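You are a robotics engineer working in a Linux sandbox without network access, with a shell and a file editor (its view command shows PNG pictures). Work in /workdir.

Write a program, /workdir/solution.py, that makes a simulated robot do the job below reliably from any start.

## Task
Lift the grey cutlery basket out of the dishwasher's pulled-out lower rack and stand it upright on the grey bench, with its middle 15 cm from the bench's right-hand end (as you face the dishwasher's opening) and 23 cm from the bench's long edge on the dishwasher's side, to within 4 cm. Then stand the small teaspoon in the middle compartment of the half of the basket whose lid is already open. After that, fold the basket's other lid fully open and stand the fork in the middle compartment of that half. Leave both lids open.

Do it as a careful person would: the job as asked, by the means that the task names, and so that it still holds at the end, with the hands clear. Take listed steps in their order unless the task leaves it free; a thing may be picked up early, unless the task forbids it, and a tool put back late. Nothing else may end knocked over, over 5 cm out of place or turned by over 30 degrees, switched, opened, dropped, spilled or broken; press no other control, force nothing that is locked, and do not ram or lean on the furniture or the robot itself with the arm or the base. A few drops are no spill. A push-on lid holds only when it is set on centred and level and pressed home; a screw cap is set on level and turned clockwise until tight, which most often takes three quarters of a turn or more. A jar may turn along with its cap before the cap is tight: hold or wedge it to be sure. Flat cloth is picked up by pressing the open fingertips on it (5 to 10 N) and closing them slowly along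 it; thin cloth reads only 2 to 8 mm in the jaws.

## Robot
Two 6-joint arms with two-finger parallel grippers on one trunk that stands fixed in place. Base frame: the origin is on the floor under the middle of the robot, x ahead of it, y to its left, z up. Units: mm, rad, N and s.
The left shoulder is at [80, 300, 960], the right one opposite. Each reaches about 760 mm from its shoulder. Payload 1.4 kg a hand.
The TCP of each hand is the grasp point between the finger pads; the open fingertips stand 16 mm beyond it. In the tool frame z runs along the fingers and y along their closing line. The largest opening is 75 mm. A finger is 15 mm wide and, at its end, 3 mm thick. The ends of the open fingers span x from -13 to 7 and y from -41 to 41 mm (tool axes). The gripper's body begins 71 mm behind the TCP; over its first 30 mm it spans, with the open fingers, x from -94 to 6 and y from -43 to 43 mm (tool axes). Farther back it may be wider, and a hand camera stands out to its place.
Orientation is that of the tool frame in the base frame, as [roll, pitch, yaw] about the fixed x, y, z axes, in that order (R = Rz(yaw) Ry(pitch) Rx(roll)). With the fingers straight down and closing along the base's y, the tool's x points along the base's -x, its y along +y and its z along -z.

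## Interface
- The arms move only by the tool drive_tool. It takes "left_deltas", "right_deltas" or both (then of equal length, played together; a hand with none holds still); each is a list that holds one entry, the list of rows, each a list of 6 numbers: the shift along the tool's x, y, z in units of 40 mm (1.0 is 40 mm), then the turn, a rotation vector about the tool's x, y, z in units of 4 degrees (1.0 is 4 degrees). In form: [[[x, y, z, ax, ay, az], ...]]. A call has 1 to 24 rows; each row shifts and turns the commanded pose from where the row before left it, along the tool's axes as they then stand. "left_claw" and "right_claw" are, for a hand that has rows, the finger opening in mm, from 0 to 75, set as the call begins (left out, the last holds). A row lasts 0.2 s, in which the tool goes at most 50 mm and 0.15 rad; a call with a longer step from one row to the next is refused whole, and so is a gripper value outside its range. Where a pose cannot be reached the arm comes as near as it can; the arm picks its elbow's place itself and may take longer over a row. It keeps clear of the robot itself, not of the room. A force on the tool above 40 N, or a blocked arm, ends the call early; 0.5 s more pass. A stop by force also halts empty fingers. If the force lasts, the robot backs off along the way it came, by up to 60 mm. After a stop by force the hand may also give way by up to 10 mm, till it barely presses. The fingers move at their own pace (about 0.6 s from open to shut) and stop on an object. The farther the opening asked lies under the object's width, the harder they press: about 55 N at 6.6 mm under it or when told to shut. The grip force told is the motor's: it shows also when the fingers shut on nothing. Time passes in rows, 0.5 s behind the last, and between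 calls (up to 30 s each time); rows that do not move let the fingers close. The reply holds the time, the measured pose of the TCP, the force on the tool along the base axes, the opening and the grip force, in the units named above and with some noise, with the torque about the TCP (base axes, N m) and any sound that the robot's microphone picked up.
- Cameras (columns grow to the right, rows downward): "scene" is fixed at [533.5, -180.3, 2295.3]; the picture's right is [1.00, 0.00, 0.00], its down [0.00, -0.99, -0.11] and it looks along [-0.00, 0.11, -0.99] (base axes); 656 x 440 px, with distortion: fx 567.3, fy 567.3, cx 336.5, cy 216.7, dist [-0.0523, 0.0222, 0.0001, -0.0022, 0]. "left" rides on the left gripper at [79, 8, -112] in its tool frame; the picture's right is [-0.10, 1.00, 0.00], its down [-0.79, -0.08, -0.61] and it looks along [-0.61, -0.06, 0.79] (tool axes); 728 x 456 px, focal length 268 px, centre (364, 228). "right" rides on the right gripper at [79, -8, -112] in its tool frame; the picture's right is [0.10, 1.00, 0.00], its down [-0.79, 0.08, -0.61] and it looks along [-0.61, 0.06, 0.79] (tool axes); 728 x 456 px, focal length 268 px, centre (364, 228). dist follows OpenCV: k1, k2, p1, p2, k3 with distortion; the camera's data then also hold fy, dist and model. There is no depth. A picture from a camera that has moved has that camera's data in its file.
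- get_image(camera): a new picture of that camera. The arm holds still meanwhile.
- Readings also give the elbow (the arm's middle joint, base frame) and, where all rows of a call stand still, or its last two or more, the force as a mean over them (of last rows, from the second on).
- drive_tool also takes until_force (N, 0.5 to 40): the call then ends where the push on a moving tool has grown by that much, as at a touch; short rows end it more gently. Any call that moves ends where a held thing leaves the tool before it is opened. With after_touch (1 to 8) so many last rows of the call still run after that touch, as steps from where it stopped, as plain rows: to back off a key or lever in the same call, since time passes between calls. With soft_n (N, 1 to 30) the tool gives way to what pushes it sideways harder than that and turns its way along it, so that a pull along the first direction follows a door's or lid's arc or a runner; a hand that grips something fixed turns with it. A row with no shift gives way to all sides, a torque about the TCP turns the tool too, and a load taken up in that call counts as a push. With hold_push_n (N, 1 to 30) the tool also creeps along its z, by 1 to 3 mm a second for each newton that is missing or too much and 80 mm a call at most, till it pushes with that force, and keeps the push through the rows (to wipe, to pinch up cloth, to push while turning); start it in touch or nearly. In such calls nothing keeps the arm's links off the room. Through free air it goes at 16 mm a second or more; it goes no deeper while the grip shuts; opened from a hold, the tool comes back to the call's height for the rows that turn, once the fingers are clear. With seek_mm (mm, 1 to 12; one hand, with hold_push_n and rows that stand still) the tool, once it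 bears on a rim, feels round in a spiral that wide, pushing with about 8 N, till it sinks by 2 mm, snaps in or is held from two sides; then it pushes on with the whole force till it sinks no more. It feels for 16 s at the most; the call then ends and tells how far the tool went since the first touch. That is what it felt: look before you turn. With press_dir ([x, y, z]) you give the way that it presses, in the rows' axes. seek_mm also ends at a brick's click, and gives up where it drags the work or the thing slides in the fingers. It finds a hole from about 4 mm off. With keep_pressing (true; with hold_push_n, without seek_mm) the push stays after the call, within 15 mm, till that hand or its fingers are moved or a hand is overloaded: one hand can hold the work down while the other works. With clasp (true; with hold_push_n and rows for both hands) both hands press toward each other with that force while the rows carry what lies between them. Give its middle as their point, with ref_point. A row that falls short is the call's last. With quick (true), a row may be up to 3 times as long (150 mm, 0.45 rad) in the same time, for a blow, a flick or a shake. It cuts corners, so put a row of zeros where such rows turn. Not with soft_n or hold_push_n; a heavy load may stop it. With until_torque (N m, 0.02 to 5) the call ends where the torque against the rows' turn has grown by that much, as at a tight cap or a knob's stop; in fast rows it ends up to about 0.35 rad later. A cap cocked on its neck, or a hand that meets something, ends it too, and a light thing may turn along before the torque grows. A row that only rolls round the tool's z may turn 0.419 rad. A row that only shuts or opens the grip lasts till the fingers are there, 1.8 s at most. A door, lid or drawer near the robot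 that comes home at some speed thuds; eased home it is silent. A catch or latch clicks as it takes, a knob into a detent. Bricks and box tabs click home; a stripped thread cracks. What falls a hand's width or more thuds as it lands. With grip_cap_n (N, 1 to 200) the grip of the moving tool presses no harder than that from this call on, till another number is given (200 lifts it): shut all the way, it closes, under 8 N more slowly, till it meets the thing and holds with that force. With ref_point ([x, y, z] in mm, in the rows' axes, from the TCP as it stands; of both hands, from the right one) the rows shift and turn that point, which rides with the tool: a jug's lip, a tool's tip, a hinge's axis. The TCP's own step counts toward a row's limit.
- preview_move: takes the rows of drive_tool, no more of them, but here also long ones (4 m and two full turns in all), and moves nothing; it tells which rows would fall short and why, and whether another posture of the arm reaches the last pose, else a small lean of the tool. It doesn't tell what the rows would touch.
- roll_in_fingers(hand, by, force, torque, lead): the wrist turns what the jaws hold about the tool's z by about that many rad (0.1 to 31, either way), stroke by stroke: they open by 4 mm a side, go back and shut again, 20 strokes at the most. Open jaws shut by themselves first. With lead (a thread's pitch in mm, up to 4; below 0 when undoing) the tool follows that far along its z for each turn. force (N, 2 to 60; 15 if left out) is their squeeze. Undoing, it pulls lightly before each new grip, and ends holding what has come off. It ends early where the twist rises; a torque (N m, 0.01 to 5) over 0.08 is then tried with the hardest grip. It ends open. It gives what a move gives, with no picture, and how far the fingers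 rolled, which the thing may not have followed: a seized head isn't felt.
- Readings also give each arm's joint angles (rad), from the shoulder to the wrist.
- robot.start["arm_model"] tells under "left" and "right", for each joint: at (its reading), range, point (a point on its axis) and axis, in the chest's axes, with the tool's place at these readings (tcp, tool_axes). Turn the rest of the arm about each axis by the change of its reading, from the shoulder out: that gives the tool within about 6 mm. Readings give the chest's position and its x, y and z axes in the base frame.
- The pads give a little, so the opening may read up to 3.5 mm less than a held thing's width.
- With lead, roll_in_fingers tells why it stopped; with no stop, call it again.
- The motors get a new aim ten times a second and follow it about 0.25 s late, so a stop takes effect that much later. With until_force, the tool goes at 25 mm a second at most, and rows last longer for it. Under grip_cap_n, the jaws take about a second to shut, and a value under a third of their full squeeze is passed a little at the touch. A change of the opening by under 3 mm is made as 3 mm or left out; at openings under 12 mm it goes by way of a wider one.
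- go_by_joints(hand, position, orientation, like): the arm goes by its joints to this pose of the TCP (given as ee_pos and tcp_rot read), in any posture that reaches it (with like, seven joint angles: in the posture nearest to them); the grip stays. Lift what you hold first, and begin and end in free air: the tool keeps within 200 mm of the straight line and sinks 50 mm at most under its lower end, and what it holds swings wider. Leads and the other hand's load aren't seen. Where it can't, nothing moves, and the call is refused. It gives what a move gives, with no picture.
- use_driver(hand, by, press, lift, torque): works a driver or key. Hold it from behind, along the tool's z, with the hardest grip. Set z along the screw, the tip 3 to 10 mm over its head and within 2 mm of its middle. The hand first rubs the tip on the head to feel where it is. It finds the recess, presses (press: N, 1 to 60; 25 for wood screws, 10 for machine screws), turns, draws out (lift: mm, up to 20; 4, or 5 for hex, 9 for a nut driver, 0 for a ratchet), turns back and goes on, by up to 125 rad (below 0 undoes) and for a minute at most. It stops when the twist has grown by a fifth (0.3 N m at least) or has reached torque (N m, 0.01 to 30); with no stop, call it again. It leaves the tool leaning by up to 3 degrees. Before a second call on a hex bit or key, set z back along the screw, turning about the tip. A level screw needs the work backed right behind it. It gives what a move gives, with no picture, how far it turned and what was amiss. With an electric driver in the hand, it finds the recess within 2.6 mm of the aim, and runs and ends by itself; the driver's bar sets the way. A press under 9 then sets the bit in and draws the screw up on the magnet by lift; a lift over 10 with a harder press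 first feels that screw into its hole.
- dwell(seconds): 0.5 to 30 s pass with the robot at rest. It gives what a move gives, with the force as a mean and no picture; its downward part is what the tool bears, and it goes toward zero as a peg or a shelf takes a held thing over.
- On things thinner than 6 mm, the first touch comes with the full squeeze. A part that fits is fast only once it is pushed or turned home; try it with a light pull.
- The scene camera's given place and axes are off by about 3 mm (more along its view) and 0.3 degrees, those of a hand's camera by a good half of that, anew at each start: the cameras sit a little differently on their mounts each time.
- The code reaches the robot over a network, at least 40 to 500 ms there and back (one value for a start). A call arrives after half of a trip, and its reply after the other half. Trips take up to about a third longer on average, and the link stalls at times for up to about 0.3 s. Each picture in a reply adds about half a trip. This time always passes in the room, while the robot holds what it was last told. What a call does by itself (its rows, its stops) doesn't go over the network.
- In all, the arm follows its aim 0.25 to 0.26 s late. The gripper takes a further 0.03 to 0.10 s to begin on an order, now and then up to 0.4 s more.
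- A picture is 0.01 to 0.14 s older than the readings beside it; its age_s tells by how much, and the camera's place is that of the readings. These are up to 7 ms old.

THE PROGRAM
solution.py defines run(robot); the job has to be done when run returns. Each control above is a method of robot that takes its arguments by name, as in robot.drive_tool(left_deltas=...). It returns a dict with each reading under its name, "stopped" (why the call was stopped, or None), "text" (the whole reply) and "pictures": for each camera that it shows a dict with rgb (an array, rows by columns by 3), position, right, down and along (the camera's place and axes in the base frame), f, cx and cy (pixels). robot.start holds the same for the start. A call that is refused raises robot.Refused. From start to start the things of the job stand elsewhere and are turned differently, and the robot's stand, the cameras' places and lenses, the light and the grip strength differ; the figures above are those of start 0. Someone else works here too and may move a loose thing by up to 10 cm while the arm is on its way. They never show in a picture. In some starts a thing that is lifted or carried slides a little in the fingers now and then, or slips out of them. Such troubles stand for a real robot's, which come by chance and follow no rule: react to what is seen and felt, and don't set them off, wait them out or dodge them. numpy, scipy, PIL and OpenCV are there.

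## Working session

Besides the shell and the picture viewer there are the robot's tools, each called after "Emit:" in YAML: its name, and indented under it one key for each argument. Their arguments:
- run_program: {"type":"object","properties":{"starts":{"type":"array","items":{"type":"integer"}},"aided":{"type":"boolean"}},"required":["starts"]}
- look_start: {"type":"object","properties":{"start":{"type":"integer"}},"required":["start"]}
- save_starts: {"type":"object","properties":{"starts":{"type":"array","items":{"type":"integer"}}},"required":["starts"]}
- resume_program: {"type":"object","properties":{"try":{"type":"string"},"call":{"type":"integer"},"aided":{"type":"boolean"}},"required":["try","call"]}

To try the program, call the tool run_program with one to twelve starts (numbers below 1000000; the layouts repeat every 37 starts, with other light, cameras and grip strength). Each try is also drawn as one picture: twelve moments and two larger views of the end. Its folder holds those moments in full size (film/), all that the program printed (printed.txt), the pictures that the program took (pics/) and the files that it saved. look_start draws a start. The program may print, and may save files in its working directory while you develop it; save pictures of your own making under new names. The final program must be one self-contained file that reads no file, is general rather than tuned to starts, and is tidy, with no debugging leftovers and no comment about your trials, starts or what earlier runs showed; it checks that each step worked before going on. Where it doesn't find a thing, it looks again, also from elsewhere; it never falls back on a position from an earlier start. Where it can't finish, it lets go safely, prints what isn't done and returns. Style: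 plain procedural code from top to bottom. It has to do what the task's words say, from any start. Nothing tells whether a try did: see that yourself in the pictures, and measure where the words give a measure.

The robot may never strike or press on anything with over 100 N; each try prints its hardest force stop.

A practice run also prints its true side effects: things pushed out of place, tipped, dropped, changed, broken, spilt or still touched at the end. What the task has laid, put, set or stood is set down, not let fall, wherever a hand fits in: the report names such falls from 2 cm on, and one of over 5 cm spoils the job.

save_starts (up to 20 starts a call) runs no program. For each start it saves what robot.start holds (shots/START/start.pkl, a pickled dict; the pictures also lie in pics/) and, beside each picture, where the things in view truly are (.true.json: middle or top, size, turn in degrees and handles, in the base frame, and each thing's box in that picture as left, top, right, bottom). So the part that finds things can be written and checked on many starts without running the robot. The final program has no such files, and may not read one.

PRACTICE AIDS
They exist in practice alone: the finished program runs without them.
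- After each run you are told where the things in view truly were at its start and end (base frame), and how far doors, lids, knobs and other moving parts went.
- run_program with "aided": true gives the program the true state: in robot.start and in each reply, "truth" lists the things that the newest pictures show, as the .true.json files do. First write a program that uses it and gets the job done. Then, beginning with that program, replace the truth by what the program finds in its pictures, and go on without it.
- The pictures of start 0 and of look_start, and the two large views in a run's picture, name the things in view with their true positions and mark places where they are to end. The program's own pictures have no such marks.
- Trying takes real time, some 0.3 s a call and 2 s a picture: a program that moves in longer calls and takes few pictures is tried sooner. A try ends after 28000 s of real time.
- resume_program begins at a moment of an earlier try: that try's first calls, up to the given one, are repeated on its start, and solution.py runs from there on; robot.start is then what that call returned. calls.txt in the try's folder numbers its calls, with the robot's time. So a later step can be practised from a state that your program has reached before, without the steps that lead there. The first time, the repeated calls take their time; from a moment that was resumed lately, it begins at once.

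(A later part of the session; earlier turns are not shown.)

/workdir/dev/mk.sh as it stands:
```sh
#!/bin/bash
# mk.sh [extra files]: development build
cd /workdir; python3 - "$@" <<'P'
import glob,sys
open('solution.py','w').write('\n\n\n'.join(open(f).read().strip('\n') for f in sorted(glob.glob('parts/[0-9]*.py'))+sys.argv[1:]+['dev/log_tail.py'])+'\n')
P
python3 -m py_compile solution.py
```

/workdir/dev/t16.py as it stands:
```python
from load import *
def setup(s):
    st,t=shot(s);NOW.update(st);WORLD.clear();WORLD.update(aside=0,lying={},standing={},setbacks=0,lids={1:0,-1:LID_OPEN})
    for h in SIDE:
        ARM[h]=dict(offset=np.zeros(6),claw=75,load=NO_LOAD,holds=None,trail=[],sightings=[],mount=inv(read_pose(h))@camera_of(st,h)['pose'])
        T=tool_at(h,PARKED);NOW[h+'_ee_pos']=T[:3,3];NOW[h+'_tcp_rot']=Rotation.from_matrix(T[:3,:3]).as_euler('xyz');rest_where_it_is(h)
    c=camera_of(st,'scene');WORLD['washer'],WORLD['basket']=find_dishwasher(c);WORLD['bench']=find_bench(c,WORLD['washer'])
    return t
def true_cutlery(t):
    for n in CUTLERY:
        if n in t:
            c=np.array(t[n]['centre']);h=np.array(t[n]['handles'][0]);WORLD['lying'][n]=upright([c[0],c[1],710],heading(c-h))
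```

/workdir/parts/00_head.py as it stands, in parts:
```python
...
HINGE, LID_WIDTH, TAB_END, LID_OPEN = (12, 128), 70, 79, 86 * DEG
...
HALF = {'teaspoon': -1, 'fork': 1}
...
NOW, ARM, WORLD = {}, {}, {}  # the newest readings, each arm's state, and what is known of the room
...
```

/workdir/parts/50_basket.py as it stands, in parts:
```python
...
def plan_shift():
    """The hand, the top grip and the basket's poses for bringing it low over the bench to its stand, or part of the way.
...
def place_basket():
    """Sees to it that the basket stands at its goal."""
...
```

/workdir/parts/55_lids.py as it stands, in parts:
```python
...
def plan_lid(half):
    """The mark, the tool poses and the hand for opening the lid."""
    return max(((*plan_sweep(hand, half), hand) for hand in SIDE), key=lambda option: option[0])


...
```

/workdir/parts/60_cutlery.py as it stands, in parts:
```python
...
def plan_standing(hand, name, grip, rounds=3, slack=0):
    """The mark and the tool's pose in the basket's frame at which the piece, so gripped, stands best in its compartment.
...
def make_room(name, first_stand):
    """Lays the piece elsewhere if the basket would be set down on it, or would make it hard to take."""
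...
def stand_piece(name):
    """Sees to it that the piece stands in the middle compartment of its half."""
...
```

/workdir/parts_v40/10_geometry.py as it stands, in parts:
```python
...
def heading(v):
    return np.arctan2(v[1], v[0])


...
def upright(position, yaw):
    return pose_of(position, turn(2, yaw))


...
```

```bash
cd /workdir; cat parts/60_cutlery* parts/90_run* dev/log_tail.py
```

```text
# ---------------------------------------------------------------- the cutlery

def piece_grips(places, slopes):
    """Tool poses in a lying piece's frame, with the fingertips and nothing else on the bench at places along it.

    The fingers point toward the head and down by the slopes.
    """
    place, slope, roll = combinations(places, np.array(slopes) * DEG, [np.pi, 0])
    grips = pose_of(np.c_[place, 0 * place, 7 * np.abs(np.cos(slope))], pointing(0 * slope, slope, roll)) @ pose_of(-FINGERTIP)
    balls = hand_balls(0)[16:]
    return grips[(apply_each(grips, balls[:, :3])[..., 2] - balls[:, 3] - 0.08 * norm(balls[:, :3] - FINGERTIP, axis=1)).min(1) > 0]


def end_grips(name):
    """Grips near the handle's end, from which the piece can be lowered into the basket."""
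    return piece_grips(END_GRIPS[name], [56, 48, 64, 74])


def relay_grips(name):
    """Grips for laying the piece elsewhere."""
    return piece_grips(RELAY_GRIPS[name], [48, 56, 64, 74, 82, 90, 98, 106, 116, 124, 132])


def head_of(name):
    return CUTLERY[name][-1] * [1, 0, 1]


def pick_marks(hand, name, places, grips):
    """Marks for taking or laying the piece at each place with each grip; at a pinch the fingers may push the other piece aside."""
    poses, skip = (places[:, None] @ grips).reshape(-1, 4, 4), CUTLERY if WORLD['setbacks'] > 3 else [name]
    return ease(hand, raised(poses, (-12, 40, 90)), obstacles(hand, skip=('bench', *skip)), 50).reshape(len(places), -1)


def poised(name, poses):
    """Tool poses from which the piece goes into the basket: over its half's rim, well away from lid and handle."""
    return shifted(poses, WORLD['basket'][:3, :3] @ [25 * HALF[name], 0, 150])


def plan_standing(hand, name, grip, rounds=3, slack=0):
    """The mark and the tool's pose in the basket's frame at which the piece, so gripped, stands best in its compartment.

    A try tells how the piece leans and is turned, and where its head is.
    The head is aimed at the outer part of the compartment, because it tends to droop inward in the fingers.
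    It counts against a pose if the hand's camera does not see the piece or the basket's handle on the way.
    With slack, for a basket that stands close to the robot, the piece may lean more and its head may stay higher.
    """
    boxes, load = obstacles(hand, skip=('bench',)), carried(name, grip)

    def rate(tries, first):
        rot = spin(tries[:, :3] * [1, 1, 0]) @ turn(2, tries[:, 2]) @ turn(1, np.pi / 2)
        poses = WORLD['basket'] @ pose_of(tries[:, 3:] * [HALF[name], 1, 1] - rot @ head_of(name), rot) @ grip
        ways = poses[:, None] if first else np.concatenate([raised(poses, range(0, 126, 25)), poised(name, poses[:, None])], 1)
        marks = ease(hand, ways, boxes, 24, load) - 5 * ~handle_in_view(hand, poised(name, poses)) - 3 * (grip[2, 0] < 0)
        twist = norm(spin_vector(poses[:, :3, :3] @ tool_aimed(hand)[:3, :3].T), axis=1) if ARM[hand]['holds'] else 0
        return marks - 10 * np.square(tries[:, :2]).sum(1) + 0.15 * tries[:, 3] - 0.2 * tries[:, 5] - rounds / 2 * twist, marks, poses

    low = np.array([-0.35, -0.35, -3.5, 46, -10, 7]) - slack * np.array([0.08, 0, 0, 0, 3, 0])
    high = np.array([0.35, 0.35, 3.5, 58, 10, 17]) + slack * np.array([0.08, 0, 0, 0, 3, 8])
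    mark, pose = search(rate, low, high, [0.08, 0.08, 0.25, 4, 5, 3], 2500 + 5000 * slack, rounds)
    return mark, inv(WORLD['basket']) @ pose


def standing_options(name):
    """(mark, hand, grip) for the ways to stand the piece in the basket that are about as good as the best, which is first."""
    options = [(plan_standing(hand, name, grip)[0], hand, grip) for hand in SIDE for grip in end_grips(name)]
    options.sort(key=lambda option: -option[0])
    return [option for option in options if option[0] > min(options[0][0] - 1.5, 9)]


def sight_held_piece(hand):
    """Looks how the piece sits in the hand, and notes that if it shows clearly; gives the picture."""
    name, grip = ARM[hand]['holds'], ARM[hand]['grip']
    check_grip(hand, name)
    cam = look(hand)
    tool = cam['pose'] @ inv(ARM[hand]['mount'])
    pose, strength = track_piece(cam, name, tool @ inv(grip), apply(grip, FINGERTIP), [7, 1.5, 0.5, 0.01, 0.004, 0.025])
    change = inv(tool @ inv(grip)) @ pose  #D
    print('in hand', round(float(strength), 2), change[:3, 3], spin_vector(change[:3, :3]) / DEG)  #D
    if strength > 0.4:
        note_hold(hand, name, inv(pose) @ tool)
    return cam


def pick_up(hand, name, hold, skew=np.eye(4)):
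    """Takes the piece from the bench."""
    park(other(hand))
    lying, grip = WORLD['lying'][name], skew @ hold
    over = shifted(lying @ grip, [0, 0, 70])
    set_claw(hand, 75)
    cam = look_from(hand, (over @ ARM[hand]['mount'])[:3, 3], apply(lying, CUTLERY[name][[0, -1]] * [1.1, 0, 1]), joints_to_reach(hand, over))
    finds = [pose for merit, kind, pose in find_cutlery(cam, lying[:3, 3], 130, 7) if kind == name and merit > 0.22]
    if not finds:
        del WORLD['lying'][name]
        raise Setback('the %s is not where it was' % name)
    WORLD['lying'][name] = lying = finds[0]
    print(name, 'seen', lying[:3, 3], heading(lying[:, 0]) / DEG)  #D
    if pick_marks(hand, name, lying[None], grip[None]).max() < 0:
        raise Setback('the %s cannot be taken that way' % name)
    travel(hand, shifted(lying @ grip, [0, 0, 45]), claw=50)
    glide(hand, shifted(lying @ grip, [0, 0, 24]), step=12, within=1.5)
    lying, strength = track_piece(look(hand), name, WORLD['lying'].pop(name), np.zeros(3), [4, 3, 1.5, 1e-3, 1e-3, 0.03])
    print(name, 'tracked', lying[:3, 3], heading(lying[:, 0]) / DEG, strength)  #D
    if strength < 0.06:
        raise Setback('the %s is not where it was' % name)
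    glide(hand, shifted(lying @ grip, [0, 0, 14]), step=12, within=1.5)
    sink_to_touch(hand, 48, BENCH_TOP + grip[2, 3])
    show(hand, 'touch')  #D
    take_hold(hand, name, hold)
    print('sits', (inv(lying) @ tool_now(hand))[:3, 3], grip[:3, 3], NOW[hand + '_opening'])  #D
    glide(hand, shifted(tool_aimed(hand), [0, 0, 80]), step=12)
    check_grip(hand, name, fresh=True)
    sight_held_piece(hand)


def lay_down(hand, place):
    name, pose = ARM[hand]['holds'], place @ ARM[hand]['grip']
    travel(hand, shifted(pose, [0, 0, 60]))
    glide(hand, shifted(pose, [0, 0, 22]), step=12)
    check_grip(hand, name)
    sink_to_touch(hand, 60, pose[2, 3])
    let_go(hand, 40)
    WORLD['lying'][name] = place
    glide(hand, shifted(tool_aimed(hand), [0, 0, 70]), step=15, within=None)


def taking_marks(hand, name):
    """For each relay grip, the best mark for taking the piece where it lies, and the skew at which the hand comes for it.

    The closing fingers turn the piece by that skew and may roll it over, so a skew never gets a good mark.
    """
    lying, grips, angles = WORLD['lying'][name], relay_grips(name), np.arange(-45, 46, 15)[:, None]
    tips = (grips @ pose_of(FINGERTIP))[:, :3, 3]
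    skews = upright(tips, angles * DEG) @ pose_of(-tips)
    marks = pick_marks(hand, name, lying[None], (skews @ grips).reshape(-1, 4, 4)).reshape(len(angles), -1)
    room = room_to_stand(name, lying @ skews.reshape(-1, 4, 4)).reshape(marks.shape)
    marks = np.minimum(marks, np.where(angles, 11, 36)) - 0.1 * np.abs(angles) - np.maximum(min(room_to_stand(name, lying[None])[0], 5) - room, 0)
    return marks.max(0), skews[marks.argmax(0), range(len(grips))]


def best_relay(name, places, ready):
    """The mark, hand, grip, skew and place for laying the piece at one of the places; ready marks each for what follows."""
    lying, grips, plans = WORLD['lying'][name], relay_grips(name), []
    awkward = 8 * np.abs(grips[:, 0, 2]) + 3 * ((grips @ pose_of(FINGERTIP))[:, 0, 3] > -40) + whim(len(grips))
    for hand in SIDE:
        taking, skews = taking_marks(hand, name)
        laying = np.minimum(pick_marks(hand, name, places, grips), 36)
        marks = np.minimum(np.minimum(taking, laying), ready[:, None])
        worth = marks + 0.3 * (taking + laying) + 0.7 * np.minimum(ready, 50)[:, None] - awkward - 100 * (marks < 3)
        place, grip = np.unravel_index(np.argmax(worth - 0.02 * norm(places[:, None, :3, 3] - lying[:3, 3], axis=2)), worth.shape)
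        plans.append((marks[place, grip], hand, grips[grip], skews[grip], places[place]))
    return max(plans, key=lambda plan: plan[0])


def free_places(name, step, turn_step):
    """Poses on the bench with room for the piece."""
    x, y, yaw = combinations(np.arange(60, 480, step), np.arange(60, 700, step), np.arange(0, 360, turn_step) * DEG)
    places = WORLD['bench'] @ upright(np.c_[x, y, 0 * x], yaw)
    return places[room_to_stand(name, places) > 36]


def ready_places(name, options):
    """The places from which one of the options takes the piece most easily, and their marks."""
    places = free_places(name, 15, 5)
    marks = np.max([pick_marks(hand, name, places, grip[None])[:, 0] for _, hand, grip in options[:3]], 0)
    best = np.argsort(-marks)[:150]
    return places[best], marks[best]


def plan_relay(name, places, ready):
    """Like best_relay; where no grip will do for that, for a place on the way."""
    direct = best_relay(name, places, ready)
    if direct[0] > min(10, 0.5 * ready.max()):
        return direct
    midway, grips = free_places(name, 60, 30), relay_grips(name)
    onward = [np.minimum(pick_marks(hand, name, midway, grips), np.minimum(pick_marks(hand, name, places, grips), ready[:, None]).max(0))
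              for hand in SIDE]
    return max(direct, best_relay(name, midway, np.max(onward, (0, 2)) - 4), key=lambda plan: plan[0])


def make_room(name, first_stand):
    """Lays the piece elsewhere if the basket would be set down on it, or would make it hard to take."""
    later = {'basket': WORLD['stand'], 'lids': BOTH_OPEN, 'standing': {'teaspoon': -1} if name == 'fork' else {}}
    feet, balls = (inv([first_stand, WORLD['stand']]), np.array([(81, 113, 30)] * 2)), balls_of(name)[:, :3]
    room = box_distance(feet, apply(WORLD['lying'][name], balls)).min()
    now = max(taking_marks(hand, name)[0].max() for hand in SIDE)
    then = max(supposing(later, taking_marks, hand, name)[0].max() for hand in SIDE)
    print('room for', name, now, then, room)  #D
    if room < 12 or then < min(now - 5, 18):
        places = supposing(later, free_places, name, 60, 30)
        ready = np.max([supposing(later, pick_marks, hand, name, places, relay_grips(name)) for hand in SIDE], (0, 2))
        free = np.minimum(room_to_stand(name, places), box_distance(feet, apply_each(places, balls)).min(1))
        mark, hand, grip, skew, place = best_relay(name, places, np.minimum(ready, free) - 10)
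        print('early relay', name, mark, hand, place[:3, 3], heading(place[:, 0]) / DEG, grip[:3, 2], heading(skew[:, 0]) / DEG)  #D
        if mark > (0 if room < 12 else then):
            pick_up(hand, name, grip, skew)
            lay_down(hand, place)
        elif room < 0:
            raise Setback('the %s lies where the basket is to stand' % name)


def poise_piece(hand):
    """Brings the held piece over its compartment; gives the tool's pose in the basket's frame at which it will stand there."""
    name = ARM[hand]['holds']
    within_basket = plan_standing(hand, name, ARM[hand]['grip'])[1]
    measure_basket(hand, poised(name, WORLD['basket'] @ within_basket))
    check_grip(hand, name)
    travel(hand, poised(name, WORLD['basket'] @ within_basket))
    cam = sight_held_piece(hand)
    if handle_in_view(hand, tool_now(hand)[None])[0]:
        confirm_basket(cam, 0.5)
    for slack in range(3):
        mark, within_basket = plan_standing(hand, name, ARM[hand]['grip'], 6, slack)
        print('standing', mark, within_basket[:3, 3], slack)  #D
        if mark > 4:
            break
    if mark < -3:
        raise Setback('the %s does not fit in as it is held' % name)
    if apart(poised(name, WORLD['basket'] @ within_basket), tool_aimed(hand), 100) > 25:
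        travel(hand, poised(name, WORLD['basket'] @ within_basket), within=None)
    glide(hand, shifted(WORLD['basket'] @ within_basket, [0, 0, 135]), step=12)
    if handle_in_view(hand, tool_now(hand)[None])[0]:
        note_basket(look(hand), 0.5)
    return within_basket


def foot_in_basket(hand):
    return apply(inv(WORLD['basket']) @ held_pose(hand), head_of(ARM[hand]['holds']))


def lower_piece(hand, pose):
    """Lowers the held piece, head first, to the floor of its compartment, or nearly so where the arm goes no deeper."""
    name, highest = ARM[hand]['holds'], 26
    try:
        for height in (125, 90, 50, 15):
            glide(hand, shifted(pose, [0, 0, height]), step=10, within=1.5 if height > 50 else None)
            show(hand, 'foot %s' % foot_in_basket(hand))  #D
            if lag(hand) > 12:
                raise Setback('the %s meets something on its way in' % name)
        rest = foot_in_basket(hand)[2] - 8
        sink_to_touch(hand, rest + 42, tool_now(hand)[2, 3] - rest)
    except OutOfReach:
        highest = 38 + WORLD['setbacks']
    show(hand, 'touch %s %s' % (foot_in_basket(hand), highest))  #D
    x, y, z = foot_in_basket(hand)
    if abs(x - 41 * HALF[name]) > 38 or abs(y) > 28 or not -12 < z < highest:
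        raise Setback('the %s is not on the floor of its compartment' % name)


def put_in_basket(hand):
    """Stands the held piece in its compartment; if it slips out while its head is still above the walls, it is looked for."""
    name = ARM[hand]['holds']
    within_basket = poise_piece(hand)
    pose = WORLD['basket'] @ within_basket
    check_grip(hand, name)
    try:
        lower_piece(hand, pose)
    except Setback:
        if NOW[hand + '_opening'] > EMPTY and 'left the tool' not in str(NOW['stopped']):
            raise
        print('The %s slipped out of the fingers on its way into the compartment.' % name)
        show(hand, 'slipped %s' % foot_in_basket(hand))  #D
    inside = foot_in_basket(hand)[2] < 80
    let_go(hand, 24)
    glide(hand, shifted(pose, [0, 0, 125]), step=10, within=None)
    if inside or not find_piece(name):
        WORLD['standing'][name] = HALF[name]


def stand_piece(name):
    """Sees to it that the piece stands in the middle compartment of its half."""
    relaid = False
    for _ in range(4):
        if name in WORLD['standing']:
            return
        find_missing_pieces()
        if name not in WORLD['lying']:
            raise Setback('the %s is not to be seen on the bench' % name)
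        place_basket()
        options = standing_options(name)
        marks = np.minimum([pick_marks(hand, name, WORLD['lying'][name][None], grip[None]).max() for _, hand, grip in options], 30)
        print(name, 'options', ' '.join('%.0f%s%.0f/%.0f%s' % (m, h[0], np.arcsin(-g[2, 2]) / DEG, apply(g, FINGERTIP)[0], 'u' if g[2, 0] < 0 else '') for m, h, g in options), np.array(marks))  #D
        able = marks > (3 if relaid else 12)
        if able.any():
            _, hand, grip = options[np.argmax(marks + 2 * np.array([option[0] for option in options]) + whim(len(options)) + 100 * able)]
            pick_up(hand, name, grip)
            put_in_basket(hand)
        else:
            mark, hand, grip, skew, place = plan_relay(name, *ready_places(name, options))
            print('relay', name, mark, hand, place[:3, 3], heading(place[:, 0]) / DEG, grip[:3, 2], heading(skew[:, 0]) / DEG)  #D
            if mark < 0:
                del WORLD['lying'][name]
                raise Setback('the %s is out of reach' % name)
            pick_up(hand, name, grip, skew)
            lay_down(hand, place)
            relaid = True
    raise Setback('the %s is not in the basket' % name)
# ---------------------------------------------------------------- the job

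def get_bearings():
    """Surveys the room, calibrates both arms, and notes where the cutlery lies."""
    survey()
    for hand in SIDE:
        look(hand)
    find_missing_pieces()


def check_the_end():
    """Makes sure that the lids are still open and the basket in its place."""
    for half in (1, -1):
        open_lid(half)
    place_basket()


def recover():
    for hand in SIDE:
        for _ in range(3):
            try:
                come_free(hand)
                break
            except Exception as trouble:
                print('While coming free:', trouble)


def attempt(step, *args):
    """Runs a step, and after a setback again; tells whether it was done."""
    for setbacks in range(10):
        WORLD['setbacks'] = setbacks
        try:
            if any(arm['holds'] for arm in ARM.values()):
                raise Setback('a hand is not free')
            step(*args)
            return True
        except Exception as trouble:
            print('Setback:', trouble)
            _note(trouble)  #D
            recover()
    return False


def run(robot):
    NOW.update(robot.start)
    WORLD.update(robot=robot, aside=0, lying={}, standing={}, lids={1: 0, -1: LID_OPEN})
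    for hand in SIDE:
        mount = inv(read_pose(hand)) @ camera_of(robot.start, hand)['pose']
        ARM[hand] = {'offset': np.zeros(6), 'sightings': [], 'mount': mount, 'claw': 75, 'holds': None, 'load': NO_LOAD, 'trail': []}
        rest_where_it_is(hand)
    steps = [('find the dishwasher, the basket and the bench', get_bearings),
             ('stand the basket on the bench', place_basket),
             ('see that the first lid is open', open_lid, -1),
             ('stand the teaspoon in the basket', stand_piece, 'teaspoon'),
             ('open the second lid', open_lid, 1),
             ('stand the fork in the basket', stand_piece, 'fork'),
             ('check the result', check_the_end)]
    while steps and attempt(*steps[0][1:]):
        steps.pop(0)
    for hand in SIDE:
        attempt(park, hand)
    print('Not done: ' + '; '.join(step[0] for step in steps) if steps else 'Done.')


# ---- development only
import pickle as _pickle, traceback as _tb
np.set_printoptions(precision=1, suppress=True, linewidth=170)
_LOG = []
class _Spy:
    def __init__(s, robot): s.r = robot; s.start = robot.start; s.Refused = robot.Refused; s.n = 0
    def __getattr__(s, name):
        def call(**k):
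            if name == 'get_image' and sum(e['call'] == name for e in _LOG) > 95: raise KeyError('too many pictures')
            r = getattr(s.r, name)(**k); s.n += 1
            import copy, sys
            f = sys._getframe(1); where = []
            while f and f.f_code.co_name != 'run': where.append(f.f_code.co_name); f = f.f_back
            _LOG.append(dict(n=s.n, call=name, args=k, reply=r, now={a: b for a, b in NOW.items() if a not in ('pictures', 'truth')}, arm=copy.deepcopy(ARM), world=copy.deepcopy({a: b for a, b in WORLD.items() if a != 'robot'}), where=where[::-1]))
            return r
        return call
def show(hand, tag=''):
    T, A = tool_now(hand), tool_aimed(hand)
    print(len(_LOG), tag, hand[0], 't', NOW['t'], 'p', T[:3, 3], 'err', T[:3, 3] - A[:3, 3], spin_vector(T[:3, :3] @ A[:3, :3].T) / DEG, 'F', NOW[hand + '_force'], 'open', NOW[hand + '_opening'])
_SEEN = []
def _note(trouble):
    print('   at call', len(_LOG), 't', NOW['t'], [f.name for f in _tb.extract_tb(trouble.__traceback__)][1:])
    _SEEN.append(str(trouble)[:32])
    if not isinstance(trouble, (Setback, WORLD['robot'].Refused)) or _SEEN.count(_SEEN[-1]) >= 5: raise trouble
_run = run
def run(robot):
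    try: _run(_Spy(robot))
    except Exception: print(_tb.format_exc())
    finally: _pickle.dump((robot.start, _LOG), open('log.pkl', 'wb'))
```

```bash
cd /workdir; export OMP_NUM_THREADS=1 OPENBLAS_NUM_THREADS=1
cat dev/load.py | head -60
cat > dev/t35.py <<'E'
from t16 import *
import t16,load
def _lay(hand,place): WORLD['lying'][_lay.name]=place
def _pick(hand,name,hold,skew=None): _lay.name=name;_lay.grip=hold
def _put(hand):
    n=_lay.name
    WORLD['lying'].pop(n)
    print('  in by',hand,[round(float(plan_standing(hand,n,_lay.grip,6,k)[0]),1) for k in (0,)])
    WORLD['standing'][n]=HALF[n]
def _down(hand,stand): WORLD['basket']=upright(stand[:3,3],heading(stand[:,0]))
def _shift():
    p=plan_shift()[2][-1].copy();p[2,3]=710;WORLD['basket']=p
G=make_room.__globals__;G.update(pick_up=_pick,lay_down=_lay,put_in_basket=_put,find_basket=lambda:None,take_basket=lambda *a:None,set_basket_down=_down,shift_basket=_shift,find_piece=lambda n:False)
for s in map(int,sys.argv[1:]):
    t=setup(s);true_cutlery(t);t0=time.time();print('== start',s)
    try:
        place_basket();p=plan_lid(1);print(' time %.1f'%(time.time()-t0),'lid %.1f %s'%(p[0],p[2]))
        stand_piece('teaspoon');WORLD['lids'][1]=LID_OPEN;stand_piece('fork');print(' time %.1f'%(time.time()-t0))
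    except Setback as e: print('SETBACK',e)
E
dev/mk.sh; cd /workdir; timeout 500 python3 dev/t35.py 0 22 23 5 2>&1 | cut -c1-220
```

```text
"""Loads the parts into one namespace, for offline tests."""
import glob,pickle,json,sys,time
for f in sorted(glob.glob('/workdir/parts/[0-9]*.py')): exec(compile(open(f).read(),f,'exec'))
np.set_printoptions(precision=1,suppress=True,linewidth=170)
def shot(s):
    st=pickle.load(open(f'/workdir/shots/{s}/start.pkl','rb'));t={}
    for c in ('left','right','scene'): t.update({x['name']:x for x in json.load(open(f'/workdir/shots/{s}/pics/000_{c}.true.json'))['things']})
    return st,t
def grid(ims,cols):
    H=max(i.shape[0] for i in ims);W=max(i.shape[1] for i in ims)
    M=np.zeros((H*((len(ims)+cols-1)//cols),W*cols,3),np.uint8)
    for k,i in enumerate(ims): M[k//cols*H:k//cols*H+i.shape[0],k%cols*W:k%cols*W+i.shape[1]]=i
    return M
def bgr(rgb,sc=1,gamma=1):
    im=np.uint8(255*(np.clip(np.nan_to_num(rgb),0,255)/255)**gamma)[:,:,::-1]
    return np.ascontiguousarray(cv2.resize(im,None,fx=sc,fy=sc,interpolation=cv2.INTER_CUBIC if sc>1 else cv2.INTER_AREA))
def draw(img,c,P,col=(0,0,255),sc=1):
    P=np.asarray(P,float);Q=np.concatenate([np.linspace(a,b,12) for a,b in zip(P,P[1:])]) if len(P)>1 else P
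    ok=apply(inv(c['pose']),Q)[:,2]>5
    uv=(project(c,Q[ok])+.5)*sc-.5
    if len(uv)>1: cv2.polylines(img,[np.int32(np.clip(uv,-1e4,1e4)*16)],False,col,1,cv2.LINE_AA,4)
    elif len(uv): cv2.circle(img,tuple(np.int32(uv[0]*16).tolist()),32,col,-1,cv2.LINE_AA,4)
def ticks(im,x0,y0,res,step=20):
    im=np.ascontiguousarray(im)
    for x in range(int(np.ceil(x0/step)*step),int(x0+im.shape[1]*res),step):
        cv2.putText(im,str(x),(int((x-x0)/res),10),0,.35,(0,255,255))
        for y in range(int(np.ceil(y0/step)*step),int(y0+im.shape[0]*res),step):
            cv2.drawMarker(im,(int((x-x0)/res),int((y-y0)/res)),(0,0,255),cv2.MARKER_CROSS,5);cv2.putText(im,str(y),(0,int((y-y0)/res)),0,.35,(0,255,255))
    return im
def wrapd(a): return (a+180)%360-180
def log(run):
    a,_,b=str(run).partition(':')
    return pickle.load(open(glob.glob(f'/workdir/runs/{int(a):03d}_*{"start"+b if b else ""}/log.pkl')[0],'rb'))
def shots_of(run):
    st,L=log(run);out=[]
    for e in L:
        if e['call']=='get_image':
            n=e['args']['camera'];c=camera_of(e['reply'],n);c.update(name=n,e=e)
            if n!='scene': NOW.update(e['now']);c['q']=read_joints(n);c['read']=read_pose(n)
            out.append(c)
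    return out
def truth(r): return {t['name']:t for t in r.get('truth',[])}
def dots(im,c,P,col=(0,0,255),sc=1):
    for uv in project(c,P): cv2.circle(im,tuple(np.int32(np.clip(((uv+.5)*sc-.5)*16,-3e4,3e4)).tolist()),12,col,-1,cv2.LINE_AA,4)
def draw_basket(im,c,B,sc=1,col=(0,0,255)):
    y=np.linspace(-112.2,112.2,15);z=BAR_MIDDLE+5.7-BAR_BOW*(y/POST)**2
    for x in(-10.2,10.2): draw(im,c,apply(B,np.vstack([[x,-112.2,131],np.c_[0*y+x,y,z],[x,112.2,131]])),col,sc)
    draw(im,c,apply(B,[[81,-112,127],[81,112,127],[-81,112,127],[-81,-112,127],[81,-112,127]]),(0,255,0),sc)
class Replay:
    """Feeds logged pictures to look()."""
    def __init__(s): s.e=None
    def get_image(s,camera): return s.e['reply']
def replay_looks(run):
    st,L=log(run);R=Replay();NOW.update(st);WORLD.update(robot=R,lying={},standing={})
    c=camera_of(st,'scene');WORLD['washer'],WORLD['basket']=find_dishwasher(c);WORLD['bench']=find_bench(c,WORLD['washer']);WORLD['lids']={1:0,-1:LID_OPEN}
    for h in SIDE: ARM[h]=dict(offset=np.zeros(6),claw=75,load=NO_LOAD,sightings=[],mount=inv(read_pose(h))@camera_of(st,h)['pose'])
    for e in L:
        if e['call']=='get_image' and e['args']['camera']!='scene':
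            R.e=e;NOW.update(e['now']);h=e['args']['camera'];c=look(h);c.update(name=h,e=e);yield c
def logged_cam(L,k):
== start 0
basket off by [ 363.9 -186.8  127. ]
stand [332.9 -32.8 710. ] -104.9 worth 21.579498291015625 21.579498291015625 10
carry right [-57.   0.   0.] 1.0 6.0 [332.9 -32.8 710. ] -104.9 23.05413818359375
room for teaspoon 36.0 36.0 168.44328
room for fork 18.923614501953125 18.923614501953125 83.57418
basket off by [-2. 14.  0.]
 time 9.2 lid 32.9 right
basket off by [-2. 14.  0.]
teaspoon options 12l64/-48 12l56/-48 10l74/-48 [26.2 30.  12.2]
  in by left [12.6]
basket off by [-2. 14.  0.]
fork options 13r56/-72 13r64/-72 13r56/-56 13r64/-56 13r74/-56 10r48/-72u 10r48/-56u 10r56/-56u 10r56/-72u [-241.4 -240.6 -242.7 -241.9 -242.   -36.9  -36.9  -40.4  -40.4]
relay fork 14.144427227173647 left [304.5 203.1 710. ] 60.1 [-0.6  0.  -0.8] 0.0
basket off by [-2. 14.  0.]
fork options 13r56/-72 13r64/-72 13r56/-56 13r64/-56 13r74/-56 10r48/-72u 10r48/-56u 10r56/-56u 10r56/-72u [-253.4 -252.9 -254.2 -253.7 -253.7  -18.   -12.7    1.1   -5.5]
relay fork 16.558486938476562 left [409.5 203.3 710. ] 0.1000000000000065 [-0.4  0.  -0.9] 0.0
basket off by [-2. 14.  0.]
fork options 13r56/-72 13r64/-72 13r56/-56 13r64/-56 13r74/-56 10r48/-72u 10r48/-56u 10r56/-56u 10r56/-72u [   7.5    6.9   16.6   11.5 -255.2   -0.4   11.  -255.2  -55.5]
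  in by right [13.6]
 time 33.3
== start 22
basket off by [ 124.9 -391.7  127.2]
stand [ 260.6 -282.6  710. ] 5.199999999999996 worth 8.116958618164062 8.116958618164062 3
carry right [-32.7 -46.7   0. ] -1.0 3.0 [ 447.3 -197.8  710. ] 95.19999999999999 18.3143968162973
room for teaspoon 36.0 36.0 33.350258
room for fork 36.0 36.0 -26.552551
early relay fork 24.600494384765625 left [397.2 -21.2 710. ] 45.2 [-0.4  0.  -0.9] 0.0
basket off by [204.7 106.8   0. ]
shift 18 20 10.3118896484375 right [  0. -35. 205.] [-0.  -0.2 -1. ] room 8.116958618164062 [ 296.4 -255.1  722. ]
basket off by [53.8 49.5  0. ]
shift 3 3 29.999999999999996 right [  0. -35. 205.] [ 0.  0. -1.] room 8.116958618164062 [ 260.6 -282.6  722. ]
basket off by [18. 22.  0.]
 time 6.9 lid 9.1 left
basket off by [18. 22.  0.]
teaspoon options 4r56/-48 [-255.2]
relay teaspoon 36.0 right [ 535.8 -222.3  710. ] -69.79999999999998 [-0.6  0.  -0.8] 0.0
basket off by [18. 22.  0.]
teaspoon options 4r56/-48 [30.]
  in by right [4.7]
basket off by [18. 22.  0.]
fork options 14l56/-56 13l64/-56 10l74/-56 10l56/-72 [-33.7 -16.8 -17.7 -38.2]
relay fork 36.0 left [397.2 -21.2 710. ] -124.80000000000003 [-0.3  0.  -1. ] 0.0
basket off by [18. 22.  0.]
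fork options 14l56/-56 13l64/-56 10l74/-56 10l56/-72 [30. 30. 30. 30.]
  in by left [14.4]
 time 23.1
== start 23
basket off by [ 126.9 -383.3  127. ]
stand [ 246.8 -279.5  710. ] 0.09999999999999377 worth 3.637298583984375 3.637298583984375 1
carry right [-57.   0.   0.] 1.0 8.0 [ 349.3 -171.4  710. ] -125.10000000000002 21.62241959042722
room for teaspoon 36.0 36.0 28.010033
room for fork 36.0 36.0 17.94342
basket off by [120.4 134.1   0. ]
shift 25 28 27.395277334996045 right [  0. -35. 205.] [ 0.   0.2 -1. ] room 3.637298583984375 [ 284.9 -245.   722. ]
basket off by [56.1 60.5  0. ]
shift 3 3 29.999999999999996 right [  0.  35. 205.] [ 0.  0. -1.] room 3.637298583984375 [ 246.8 -279.5  722. ]
basket off by [18. 26.  0.]
 time 5.0 lid 7.3 left
basket off by [18. 26.  0.]
teaspoon options 3r56/-48 [-255.2]
relay teaspoon 32.71374232897702 right [ 543.6 -267.2  710. ] -70.1 [-0.4  0.  -0.9] 0.0
basket off by [18. 26.  0.]
teaspoon options 3r56/-48 [30.]
  in by right [2.9]
basket off by [18. 26.  0.]
fork options 13l64/-56 13l56/-56 10l74/-56 9l56/-72 [-255.2 -255.2 -255.2 -255.2]
relay fork 36.0 left [416.8   8.8 710. ] -125.10000000000002 [-0.1  0.  -1. ] 0.0
basket off by [18. 26.  0.]
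fork options 13l64/-56 13l56/-56 10l74/-56 9l56/-72 [30.  30.  30.  28.3]
  in by left [13.8]
 time 22.1
== start 5
basket off by [ 364.7 -189.8  127.2]
stand [323.3 -77.9 710. ] -100.0 worth 24.52413700891057 24.52413700891057 11
carry right [-57.   0.   0.] 1.0 6.0 [323.3 -77.9 710. ] -100.0 23.10858154296875
room for teaspoon 27.253173828125 27.253173828125 199.30768
room for fork 36.0 36.0 275.01636
basket off by [-6. 10.  0.]
 time 10.1 lid 29.2 right
basket off by [-6. 10.  0.]
teaspoon options 12l64/-48 12l56/-48 10l74/-48 [-255.2 -255.2 -255.2]
relay teaspoon 25.606489181518555 left [524.8 236.8 710. ] -90.10000000000002 [-0.4  0.  -0.9] 0.0
basket off by [-6. 10.  0.]
teaspoon options 12l64/-48 12l56/-48 10l74/-48 [30. 30. 30.]
  in by left [12.3]
basket off by [-6. 10.  0.]
fork options 14r64/-56 13r56/-72 13r64/-72 13r56/-56 13r74/-56 10r56/-72u 10r56/-56u 10r48/-56u 10r64/-72u 10r64/-56u 10r48/-72u [-255.2 -255.2 -255.2 -255.2 -255.2 -255.2 -255.2 -255.2 -255.2 -255.2 -255.2]
relay fork 30.468063354492188 left [434.7 146.9 710. ] -5.100000000000015 [-0.3  0.  -1. ] 0.0
basket off by [-6. 10.  0.]
fork options 14r64/-56 13r56/-72 13r64/-72 13r56/-56 13r74/-56 10r56/-72u 10r56/-56u 10r48/-56u 10r64/-72u 10r64/-56u 10r48/-72u [20.9 30.  27.5 23.9 14.9 30.  29.6 30.  17.   9.4 25.7]
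  in by right [13.5]
 time 32.6
```

```bash
cd /workdir; export OMP_NUM_THREADS=1 OPENBLAS_NUM_THREADS=1; sed -i 's/> 95: raise KeyError/> 80: raise KeyError/' dev/log_tail.py; dev/mk.sh; rm -rf parts_v41; cp -r parts parts_v41; (nohup python3 dev/t35.py $(seq 1 4) $(seq 6 21) $(seq 24 36) > /tmp/t35.txt 2>&1 &)
```

```text
(no output)
```

Emit:
run_program:
  starts: [1078,46,43,1079,1083,1090,59,60,96,97,133,134]
  aided: true

```text
start 1078: the program ran to its end; ended at 484 s after 249 calls; force stops 0; side effects: none; picture: runs/041_start1078/film.png
truly, at the start (base frame, mm): cutlery basket middle [696.0, -286.0, 946.0], turned 165.0 degrees; teaspoon middle [509.0, 199.0, 717.0], turned 136.0 degrees; right basket lid middle [649.0, -274.0, 965.0], turned to -0.0 degrees (shut 0.0, open 86.0); fork middle [321.0, 310.0, 721.0], turned -20.0 degrees; steel dishwasher lower rack middle [710.0, -342.0, 880.0], slid to 525.0 (shut 0.0, open 525.0); left basket lid middle [710.0, -290.0, 1001.0], turned to 86.0 degrees (shut 0.0, open 86.0); steel dishwasher door middle [717.0, -316.0, 764.0], turned to 90.0 degrees (shut 0.0, open 90.0)
truly, at the end (base frame, mm): cutlery basket middle [335.0, -85.0, 819.0], turned -104.0 degrees; teaspoon middle [349.0, -49.0, 780.0], turned 72.0 degrees; basket middle left well top [344.0, -47.0, 713.0], turned -104.0 degrees; right basket lid middle [331.0, -99.0, 874.0], turned to 86.0 degrees (shut 0.0, open 86.0); fork middle [332.0, -117.0, 810.0], turned -111.0 degrees; left basket lid middle [338.0, -71.0, 874.0], turned to 86.0 degrees (shut 0.0, open 86.0)
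truly, parts that move: right basket lid turns from 0 (shut) to 86 (open) degrees: -0 at the start, -0 to 86 on the way, 86 at the end; steel dishwasher lower rack slides from 0 (shut) to 525 (open) mm: 525 at the start, 525 to 525 on the way, 525 at the end; left basket lid turns from 0 (shut) to 86 (open) degrees: 86 at the start, 85.1 to 86 on the way, 86 at the end; steel dishwasher door turns from 0 (shut) to 90 (open) degrees: 90 at the start, 90 to 90 on the way, 90 at the end; steel dishwasher tablet cover slides from 0 (shut) to 66 (open) mm: 66 at the start, 66 to 66 on the way, 66 at the end; steel dishwasher cover release key slides from 0 (shut) to 2 (open) mm: -0 at the start, -0 to -0 on the way, -0 at the end
117.5  911.6] err [0.4 0.7 0.8] [ 0.5 -0.2  0.2] F [-1.1, -2.8, 0.3] open 0.0
basket off by [ 1.8 17.8  0.1]
basket seen [-0.1  4.8 -3.6] [ 72.7 -70.9  24. ]
lid 1 88.75 0.57049334
basket off by [ 1.9 17.6  0.1]
fork options 14r64/-56 13r56/-56 13r56/-72 13r64/-72 13r74/-56 10r48/-72u 10r48/-56u 10r64/-72u 10r64/-56u 10r56/-56u 10r56/-72u [-255.2 -255.2 -255.2 -255.2 -255.2 -255.2 -255.2 -255.2 -255.2 -255.2 -255.2]
relay fork 31.844032287597656 left [424.3 147.2 710. ] -10.000000000000004 [-0.3  0.  -1. ] 0.0
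fork seen [313.5 313.6 712.2] -19.609574500026177
fork tracked [312.3 310.8 713.8] -17.567233371457117 0.2812235932701206
166 touch l t 341.0 p [260.5 326.1 724.6] err [ 0.1 -1.1  6.6] [0.4 0.6 0. ] F [-1.6, 0.9, 7.6] open 49.8
sits [-53.7  -1.5  10.6] [-54.5   0.   18.1] 9.6
in hand 0.0 [0. 0. 0.] [-0. -0.  0.]
basket off by [ 1.7 17.8  0.1]
fork options 14r64/-56 13r56/-72 13r64/-72 13r56/-56 13r74/-56 10r48/-72u 10r48/-56u 10r64/-72u 10r64/-56u 10r56/-56u 10r56/-72u [27.8 26.2 25.  30.  14.1 17.8 28.7  6.2  0.9 15.5 19.5]
fork seen [428.1 160.8 715.9] -9.883705100247415
fork tracked [431.6 157.9 719.1] -10.222655362828833 0.2998618991112387
210 touch r t 414.0 p [370.1 169.8 733.9] err [-0.1  0.8  9.8] [ 0.5 -0.1 -0.3] F [-3.3, -7.0, 3.0] open 49.8
sits [-62.    3.1  14.8] [-62.5   0.   18.9] 9.6
in hand 0.7 [ 2.3 -2.2 -0. ] [-0.2 -0.  -1. ]
basket seen [ 4.1 -5.7  4.5] [ 59.3 -75.8  23. ]
in hand 0.55 [-4.3  0.6 -0.3] [-0.8  0.1  0.7]
basket seen [-2.5 11.7 -6.7] [  77.7 -104.8   24. ]
standing 13.5880126953125 [ 63.8  -0.7 165.9] 0
basket seen [-0.6  4.7 -3.1] [ 71.6 -98.8  24. ]
227 foot [ 58.   -2.9 132.3] r t 442.7 p [ 321.6 -144.   999.9] err [-0.6  0.2 -0.6] [-0.   0.1  0.3] F [0.5, -1.4, -0.2] open 9.6
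228 foot [57.4 -1.9 98.5] r t 444.3 p [ 322.6 -143.6  966.1] err [0.4 0.6 0.6] [-0.   0.1 -0. ] F [-0.1, -1.4, 1.6] open 9.6
229 foot [57.9 -2.9 57.8] r t 446.2 p [ 321.7 -143.8  925.4] err [-0.5  0.4 -0.1] [-0.   0.2 -0.1] F [-0.9, -0.6, 2.8] open 9.6
230 foot [58.  -4.3 22.7] r t 447.9 p [ 320.1 -143.6  890.3] err [-2.   0.7 -0.2] [-0.   0.1  0. ] F [0.2, -0.1, 1.4] open 9.6
236 touch [49.8  0.7  6.3] 26 r t 454.3 p [ 323.8 -139.8  873.7] err [1.6 4.4 7.2] [ 1.  -1.1  0.5] F [1.6, -0.3, 3.6] open 9.6
basket off by [ 1.8 18.1  0.1]
basket seen [ 0.7  6.8 -3.5] [ 81.5 -24.   24. ]
lid 1 85.0 0.48730683
basket off by [ 1.8 18.1  0.1]
basket seen [-3.1 -0.8  1.3] [ 79.  -17.2  24. ]
lid -1 91.75 0.70568436
basket off by [ 1.8 18.   0.1]
Done.

start 46: the program ran to its end; ended at 444 s after 251 calls; force stops 0; side effects: none; picture: runs/041_start46/film.png
truly, at the start (base frame, mm): cutlery basket middle [696.0, -236.0, 946.0], turned 165.0 degrees; loading bench top [1000.0, 85.0, 710.0], turned -180.0 degrees; teaspoon middle [460.0, 351.0, 717.0], turned 83.0 degrees; right basket lid middle [649.0, -224.0, 965.0], turned to -0.0 degrees (shut 0.0, open 86.0); fork middle [241.0, 358.0, 721.0], turned -93.0 degrees; basket middle right well top [659.0, -226.0, 840.0], turned 165.0 degrees; steel dishwasher lower rack middle [710.0, -292.0, 880.0], slid to 525.0 (shut 0.0, open 525.0); left basket lid middle [710.0, -240.0, 1001.0], turned to 86.0 degrees (shut 0.0, open 86.0); steel dishwasher door middle [717.0, -266.0, 764.0], turned to 90.0 degrees (shut 0.0, open 90.0)
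truly, at the end (base frame, mm): cutlery basket middle [332.0, -45.0, 819.0], turned -104.0 degrees; loading bench top [1000.0, 85.0, 710.0], turned -180.0 degrees; teaspoon middle [354.0, -12.0, 780.0], turned 102.0 degrees; right basket lid middle [329.0, -59.0, 874.0], turned to 86.0 degrees (shut 0.0, open 86.0); fork middle [326.0, -79.0, 810.0], turned -105.0 degrees; left basket lid middle [336.0, -30.0, 874.0], turned to 86.0 degrees (shut 0.0, open 86.0)
truly, parts that move: right basket lid turns from 0 (shut) to 86 (open) degrees: -0 at the start, -0 to 86 on the way, 86 at the end; steel dishwasher lower rack slides from 0 (shut) to 525 (open) mm: 525 at the start, 525 to 525 on the way, 525 at the end; left basket lid turns from 0 (shut) to 86 (open) degrees: 86 at the start, 85.7 to 86 on the way, 86 at the end; steel dishwasher door turns from 0 (shut) to 90 (open) degrees: 90 at the start, 90 to 90 on the way, 90 at the end; steel dishwasher tablet cover slides from 0 (shut) to 66 (open) mm: 66 at the start, 66 to 66 on the way, 66 at the end; steel dishwasher cover release key slides from 0 (shut) to 2 (open) mm: -0 at the start, -0 to -0 on the way, -0 at the end; front cup shelf turns from 0 (shut) to 95 (open) degrees: -0 at the start, -0 to -0 on the way, -0 at the end
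4. ]
lid 1 1.75 0.75325394
lid plan 31.653261899063175 right [-55.3   2.2 -13.5]
145 swept r t 259.4 p [325.1 -80.2 914.8] err [2.8 0.8 1.9] [ 0.4 -0.1  0.1] F [-0.3, -1.2, 1.0] open 0.0
basket off by [ 0.9  8.2 -0.2]
basket seen [-2.7 -5.5  0. ] [ 71.7 -42.4  24. ]
lid 1 86.5 0.5316829
basket off by [ 0.8  8.1 -0.2]
fork options 14r64/-56 13r56/-56 13r56/-72 13r64/-72 12r74/-56 10r56/-56u 10r48/-56u 9r64/-56u 9r48/-72u [-255.2 -255.2 -255.2 -255.2 -255.2 -255.2 -255.2 -255.2 -255.2]
relay fork 25.241043090820312 left [410.3 183.7 710. ] 0.0 [-0.1  0.  -1. ] 0.0
fork seen [235.3 373.2 719.3] -92.95690138015733
fork tracked [237.7 382.1 722.4] -93.9202630781322 0.4266815569244248
170 touch l t 310.6 p [242.4 439.3 726.4] err [0.8 0.6 4.7] [ 0.2 -0.1 -0. ] F [-1.8, -3.1, 17.4] open 49.5
sits [-58.4   1.1   3.8] [-56.7   0.   17.2] 10.3
in hand 0.0 [ 0. -0.  0.] [-0.  0.  0.]
basket off by [ 0.9  8.3 -0.2]
fork options 14r64/-56 13r56/-56 13r56/-72 13r64/-72 12r74/-56 10r56/-56u 10r48/-56u 9r48/-72u [23.4 25.6 10.1 14.9 16.8 19.  16.5  0.5]
fork seen [415.1 195.4 713.7] 0.8308527753578444
fork tracked [410.6 190.6 714.1] 0.5469653018781502 0.2956142040054638
207 touch r t 371.7 p [348.3 191.8 726.5] err [0.2 1.7 7.6] [ 0.4 -0.7 -0.2] F [-1.8, -6.8, 5.0] open 49.9
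sits [-61.8   5.3  12.9] [-62.5   0.   18.9] 9.6
in hand 0.63 [ 4.5 -2.8  0.3] [ 0.3 -0.  -0.3]
basket seen [-7.5  2.3  5.4] [ 71.  -88.9  23. ]
in hand 0.35 [-16.3   0.1   0.1] [ 0.1 -0.1 -0.3]
basket seen [-1.2  1.   3.4] [ 64.1 -58.1  24. ]
standing 13.50927734375 [ 69.3   0.1 176.3] 0
basket seen [-0.6  1.2  1.8] [ 65.5 -54.7  24. ]
222 foot [ 59.2   1.2 137.2] r t 394.4 p [ 311.  -108.1 1019.1] err [ 0.5 -1.2  0.1] [-0.2 -0.3 -0.2] F [4.3, 0.6, 1.7] open 9.6
226 foot [ 57.7  -1.2 102.6] r t 398.3 p [ 310.3 -106.8  984.5] err [-0.1  0.1  0.5] [ 0.1  0.1 -0.1] F [0.1, 0.5, -4.8] open 9.6
227 foot [58.3 -0.2 64.9] r t 399.9 p [ 311.2 -107.1  946.9] err [ 0.7 -0.1  2.8] [-0.1  0.1 -0.1] F [2.0, -0.5, 2.4] open 9.6
228 foot [57.9  0.6 29.1] r t 401.4 p [ 311.9 -106.8  911. ] err [1.4 0.1 2. ] [-0.1  0.1 -0.2] F [0.1, -0.7, 1.5] open 9.6
236 touch [50.2  4.1  2.7] 26 r t 408.1 p [ 314.2 -103.2  884.3] err [3.7 3.7 7.3] [ 0.9 -1.   0.2] F [1.8, -0.3, 3.3] open 9.6
basket off by [ 0.8  8.3 -0.2]
basket seen [-4.6 -7.9  4.3] [ 71.6 -58.5  24. ]
lid 1 85.75 0.46269104
basket off by [ 0.4  8.5 -0.1]
basket seen [-3.9  1.8 -1.7] [ 78.6 -11.5  24. ]
lid -1 89.5 0.6653742
basket off by [ 0.1  8.6 -0.1]
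Done.

start 43: the program ran to its end; ended at 521 s after 302 calls; force stops 0; side effects: none; picture: runs/041_start43/film.png
truly, at the start (base frame, mm): cutlery basket middle [696.0, -286.0, 946.0], turned 165.0 degrees; loading bench top [1000.0, 35.0, 710.0], turned -180.0 degrees; teaspoon middle [407.0, 204.0, 717.0], turned 101.0 degrees; basket middle left well top [734.0, -296.0, 840.0], turned 165.0 degrees; right basket lid middle [649.0, -274.0, 965.0], turned to -0.0 degrees (shut 0.0, open 86.0); fork middle [243.0, 157.0, 721.0], turned 91.0 degrees; basket middle right well top [659.0, -276.0, 840.0], turned 165.0 degrees; steel dishwasher lower rack middle [710.0, -342.0, 880.0], slid to 525.0 (shut 0.0, open 525.0); left basket lid middle [710.0, -290.0, 1001.0], turned to 86.0 degrees (shut 0.0, open 86.0); steel dishwasher door middle [717.0, -316.0, 764.0], turned to 90.0 degrees (shut 0.0, open 90.0)
truly, at the end (base frame, mm): cutlery basket middle [335.0, -86.0, 819.0], turned -106.0 degrees; loading bench top [1000.0, 35.0, 710.0], turned -180.0 degrees; teaspoon middle [345.0, -49.0, 779.0], turned 65.0 degrees; right basket lid middle [331.0, -100.0, 874.0], turned to 86.0 degrees (shut 0.0, open 86.0); fork middle [336.0, -112.0, 811.0], turned 69.0 degrees; basket middle right well top [324.0, -124.0, 713.0], turned -106.0 degrees; left basket lid middle [339.0, -72.0, 874.0], turned to 86.0 degrees (shut 0.0, open 86.0)
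truly, parts that move: right basket lid turns from 0 (shut) to 86 (open) degrees: -0 at the start, -0 to 86 on the way, 86 at the end; steel dishwasher lower rack slides from 0 (shut) to 525 (open) mm: 525 at the start, 525 to 525 on the way, 525 at the end; left basket lid turns from 0 (shut) to 86 (open) degrees: 86 at the start, 84 to 86 on the way, 86 at the end; steel dishwasher door turns from 0 (shut) to 90 (open) degrees: 90 at the start, 90 to 90 on the way, 90 at the end; steel dishwasher tablet cover slides from 0 (shut) to 66 (open) mm: 66 at the start, 66 to 66 on the way, 66 at the end; steel dishwasher cover release key slides from 0 (shut) to 2 (open) mm: -0 at the start, -0 to -0 on the way, -0 at the end
7.8 p [299.7 -82.8 924.5] err [0.5 1.8 7.1] [ 0.4 -0.6 -0.2] F [5.5, 3.8, 3.7] open 18.8
basket off by [ 2.2 17.9 -0. ]
basket seen [ 1.5  5.4 -5.1] [ 69.8 -60.9  24. ]
lid 1 85.75 0.53043425
basket off by [ 2.4 17.8 -0. ]
fork options 14r64/-56 13r64/-72 13r56/-56 13r56/-72 12r74/-56 10r56/-72u 10r56/-56u 10r48/-56u 10r48/-72u 9r64/-72u [-161.5 -156.3 -162.5 -156.9 -163.7  -42.9  -38.3  -40.2  -44.8  -40.2]
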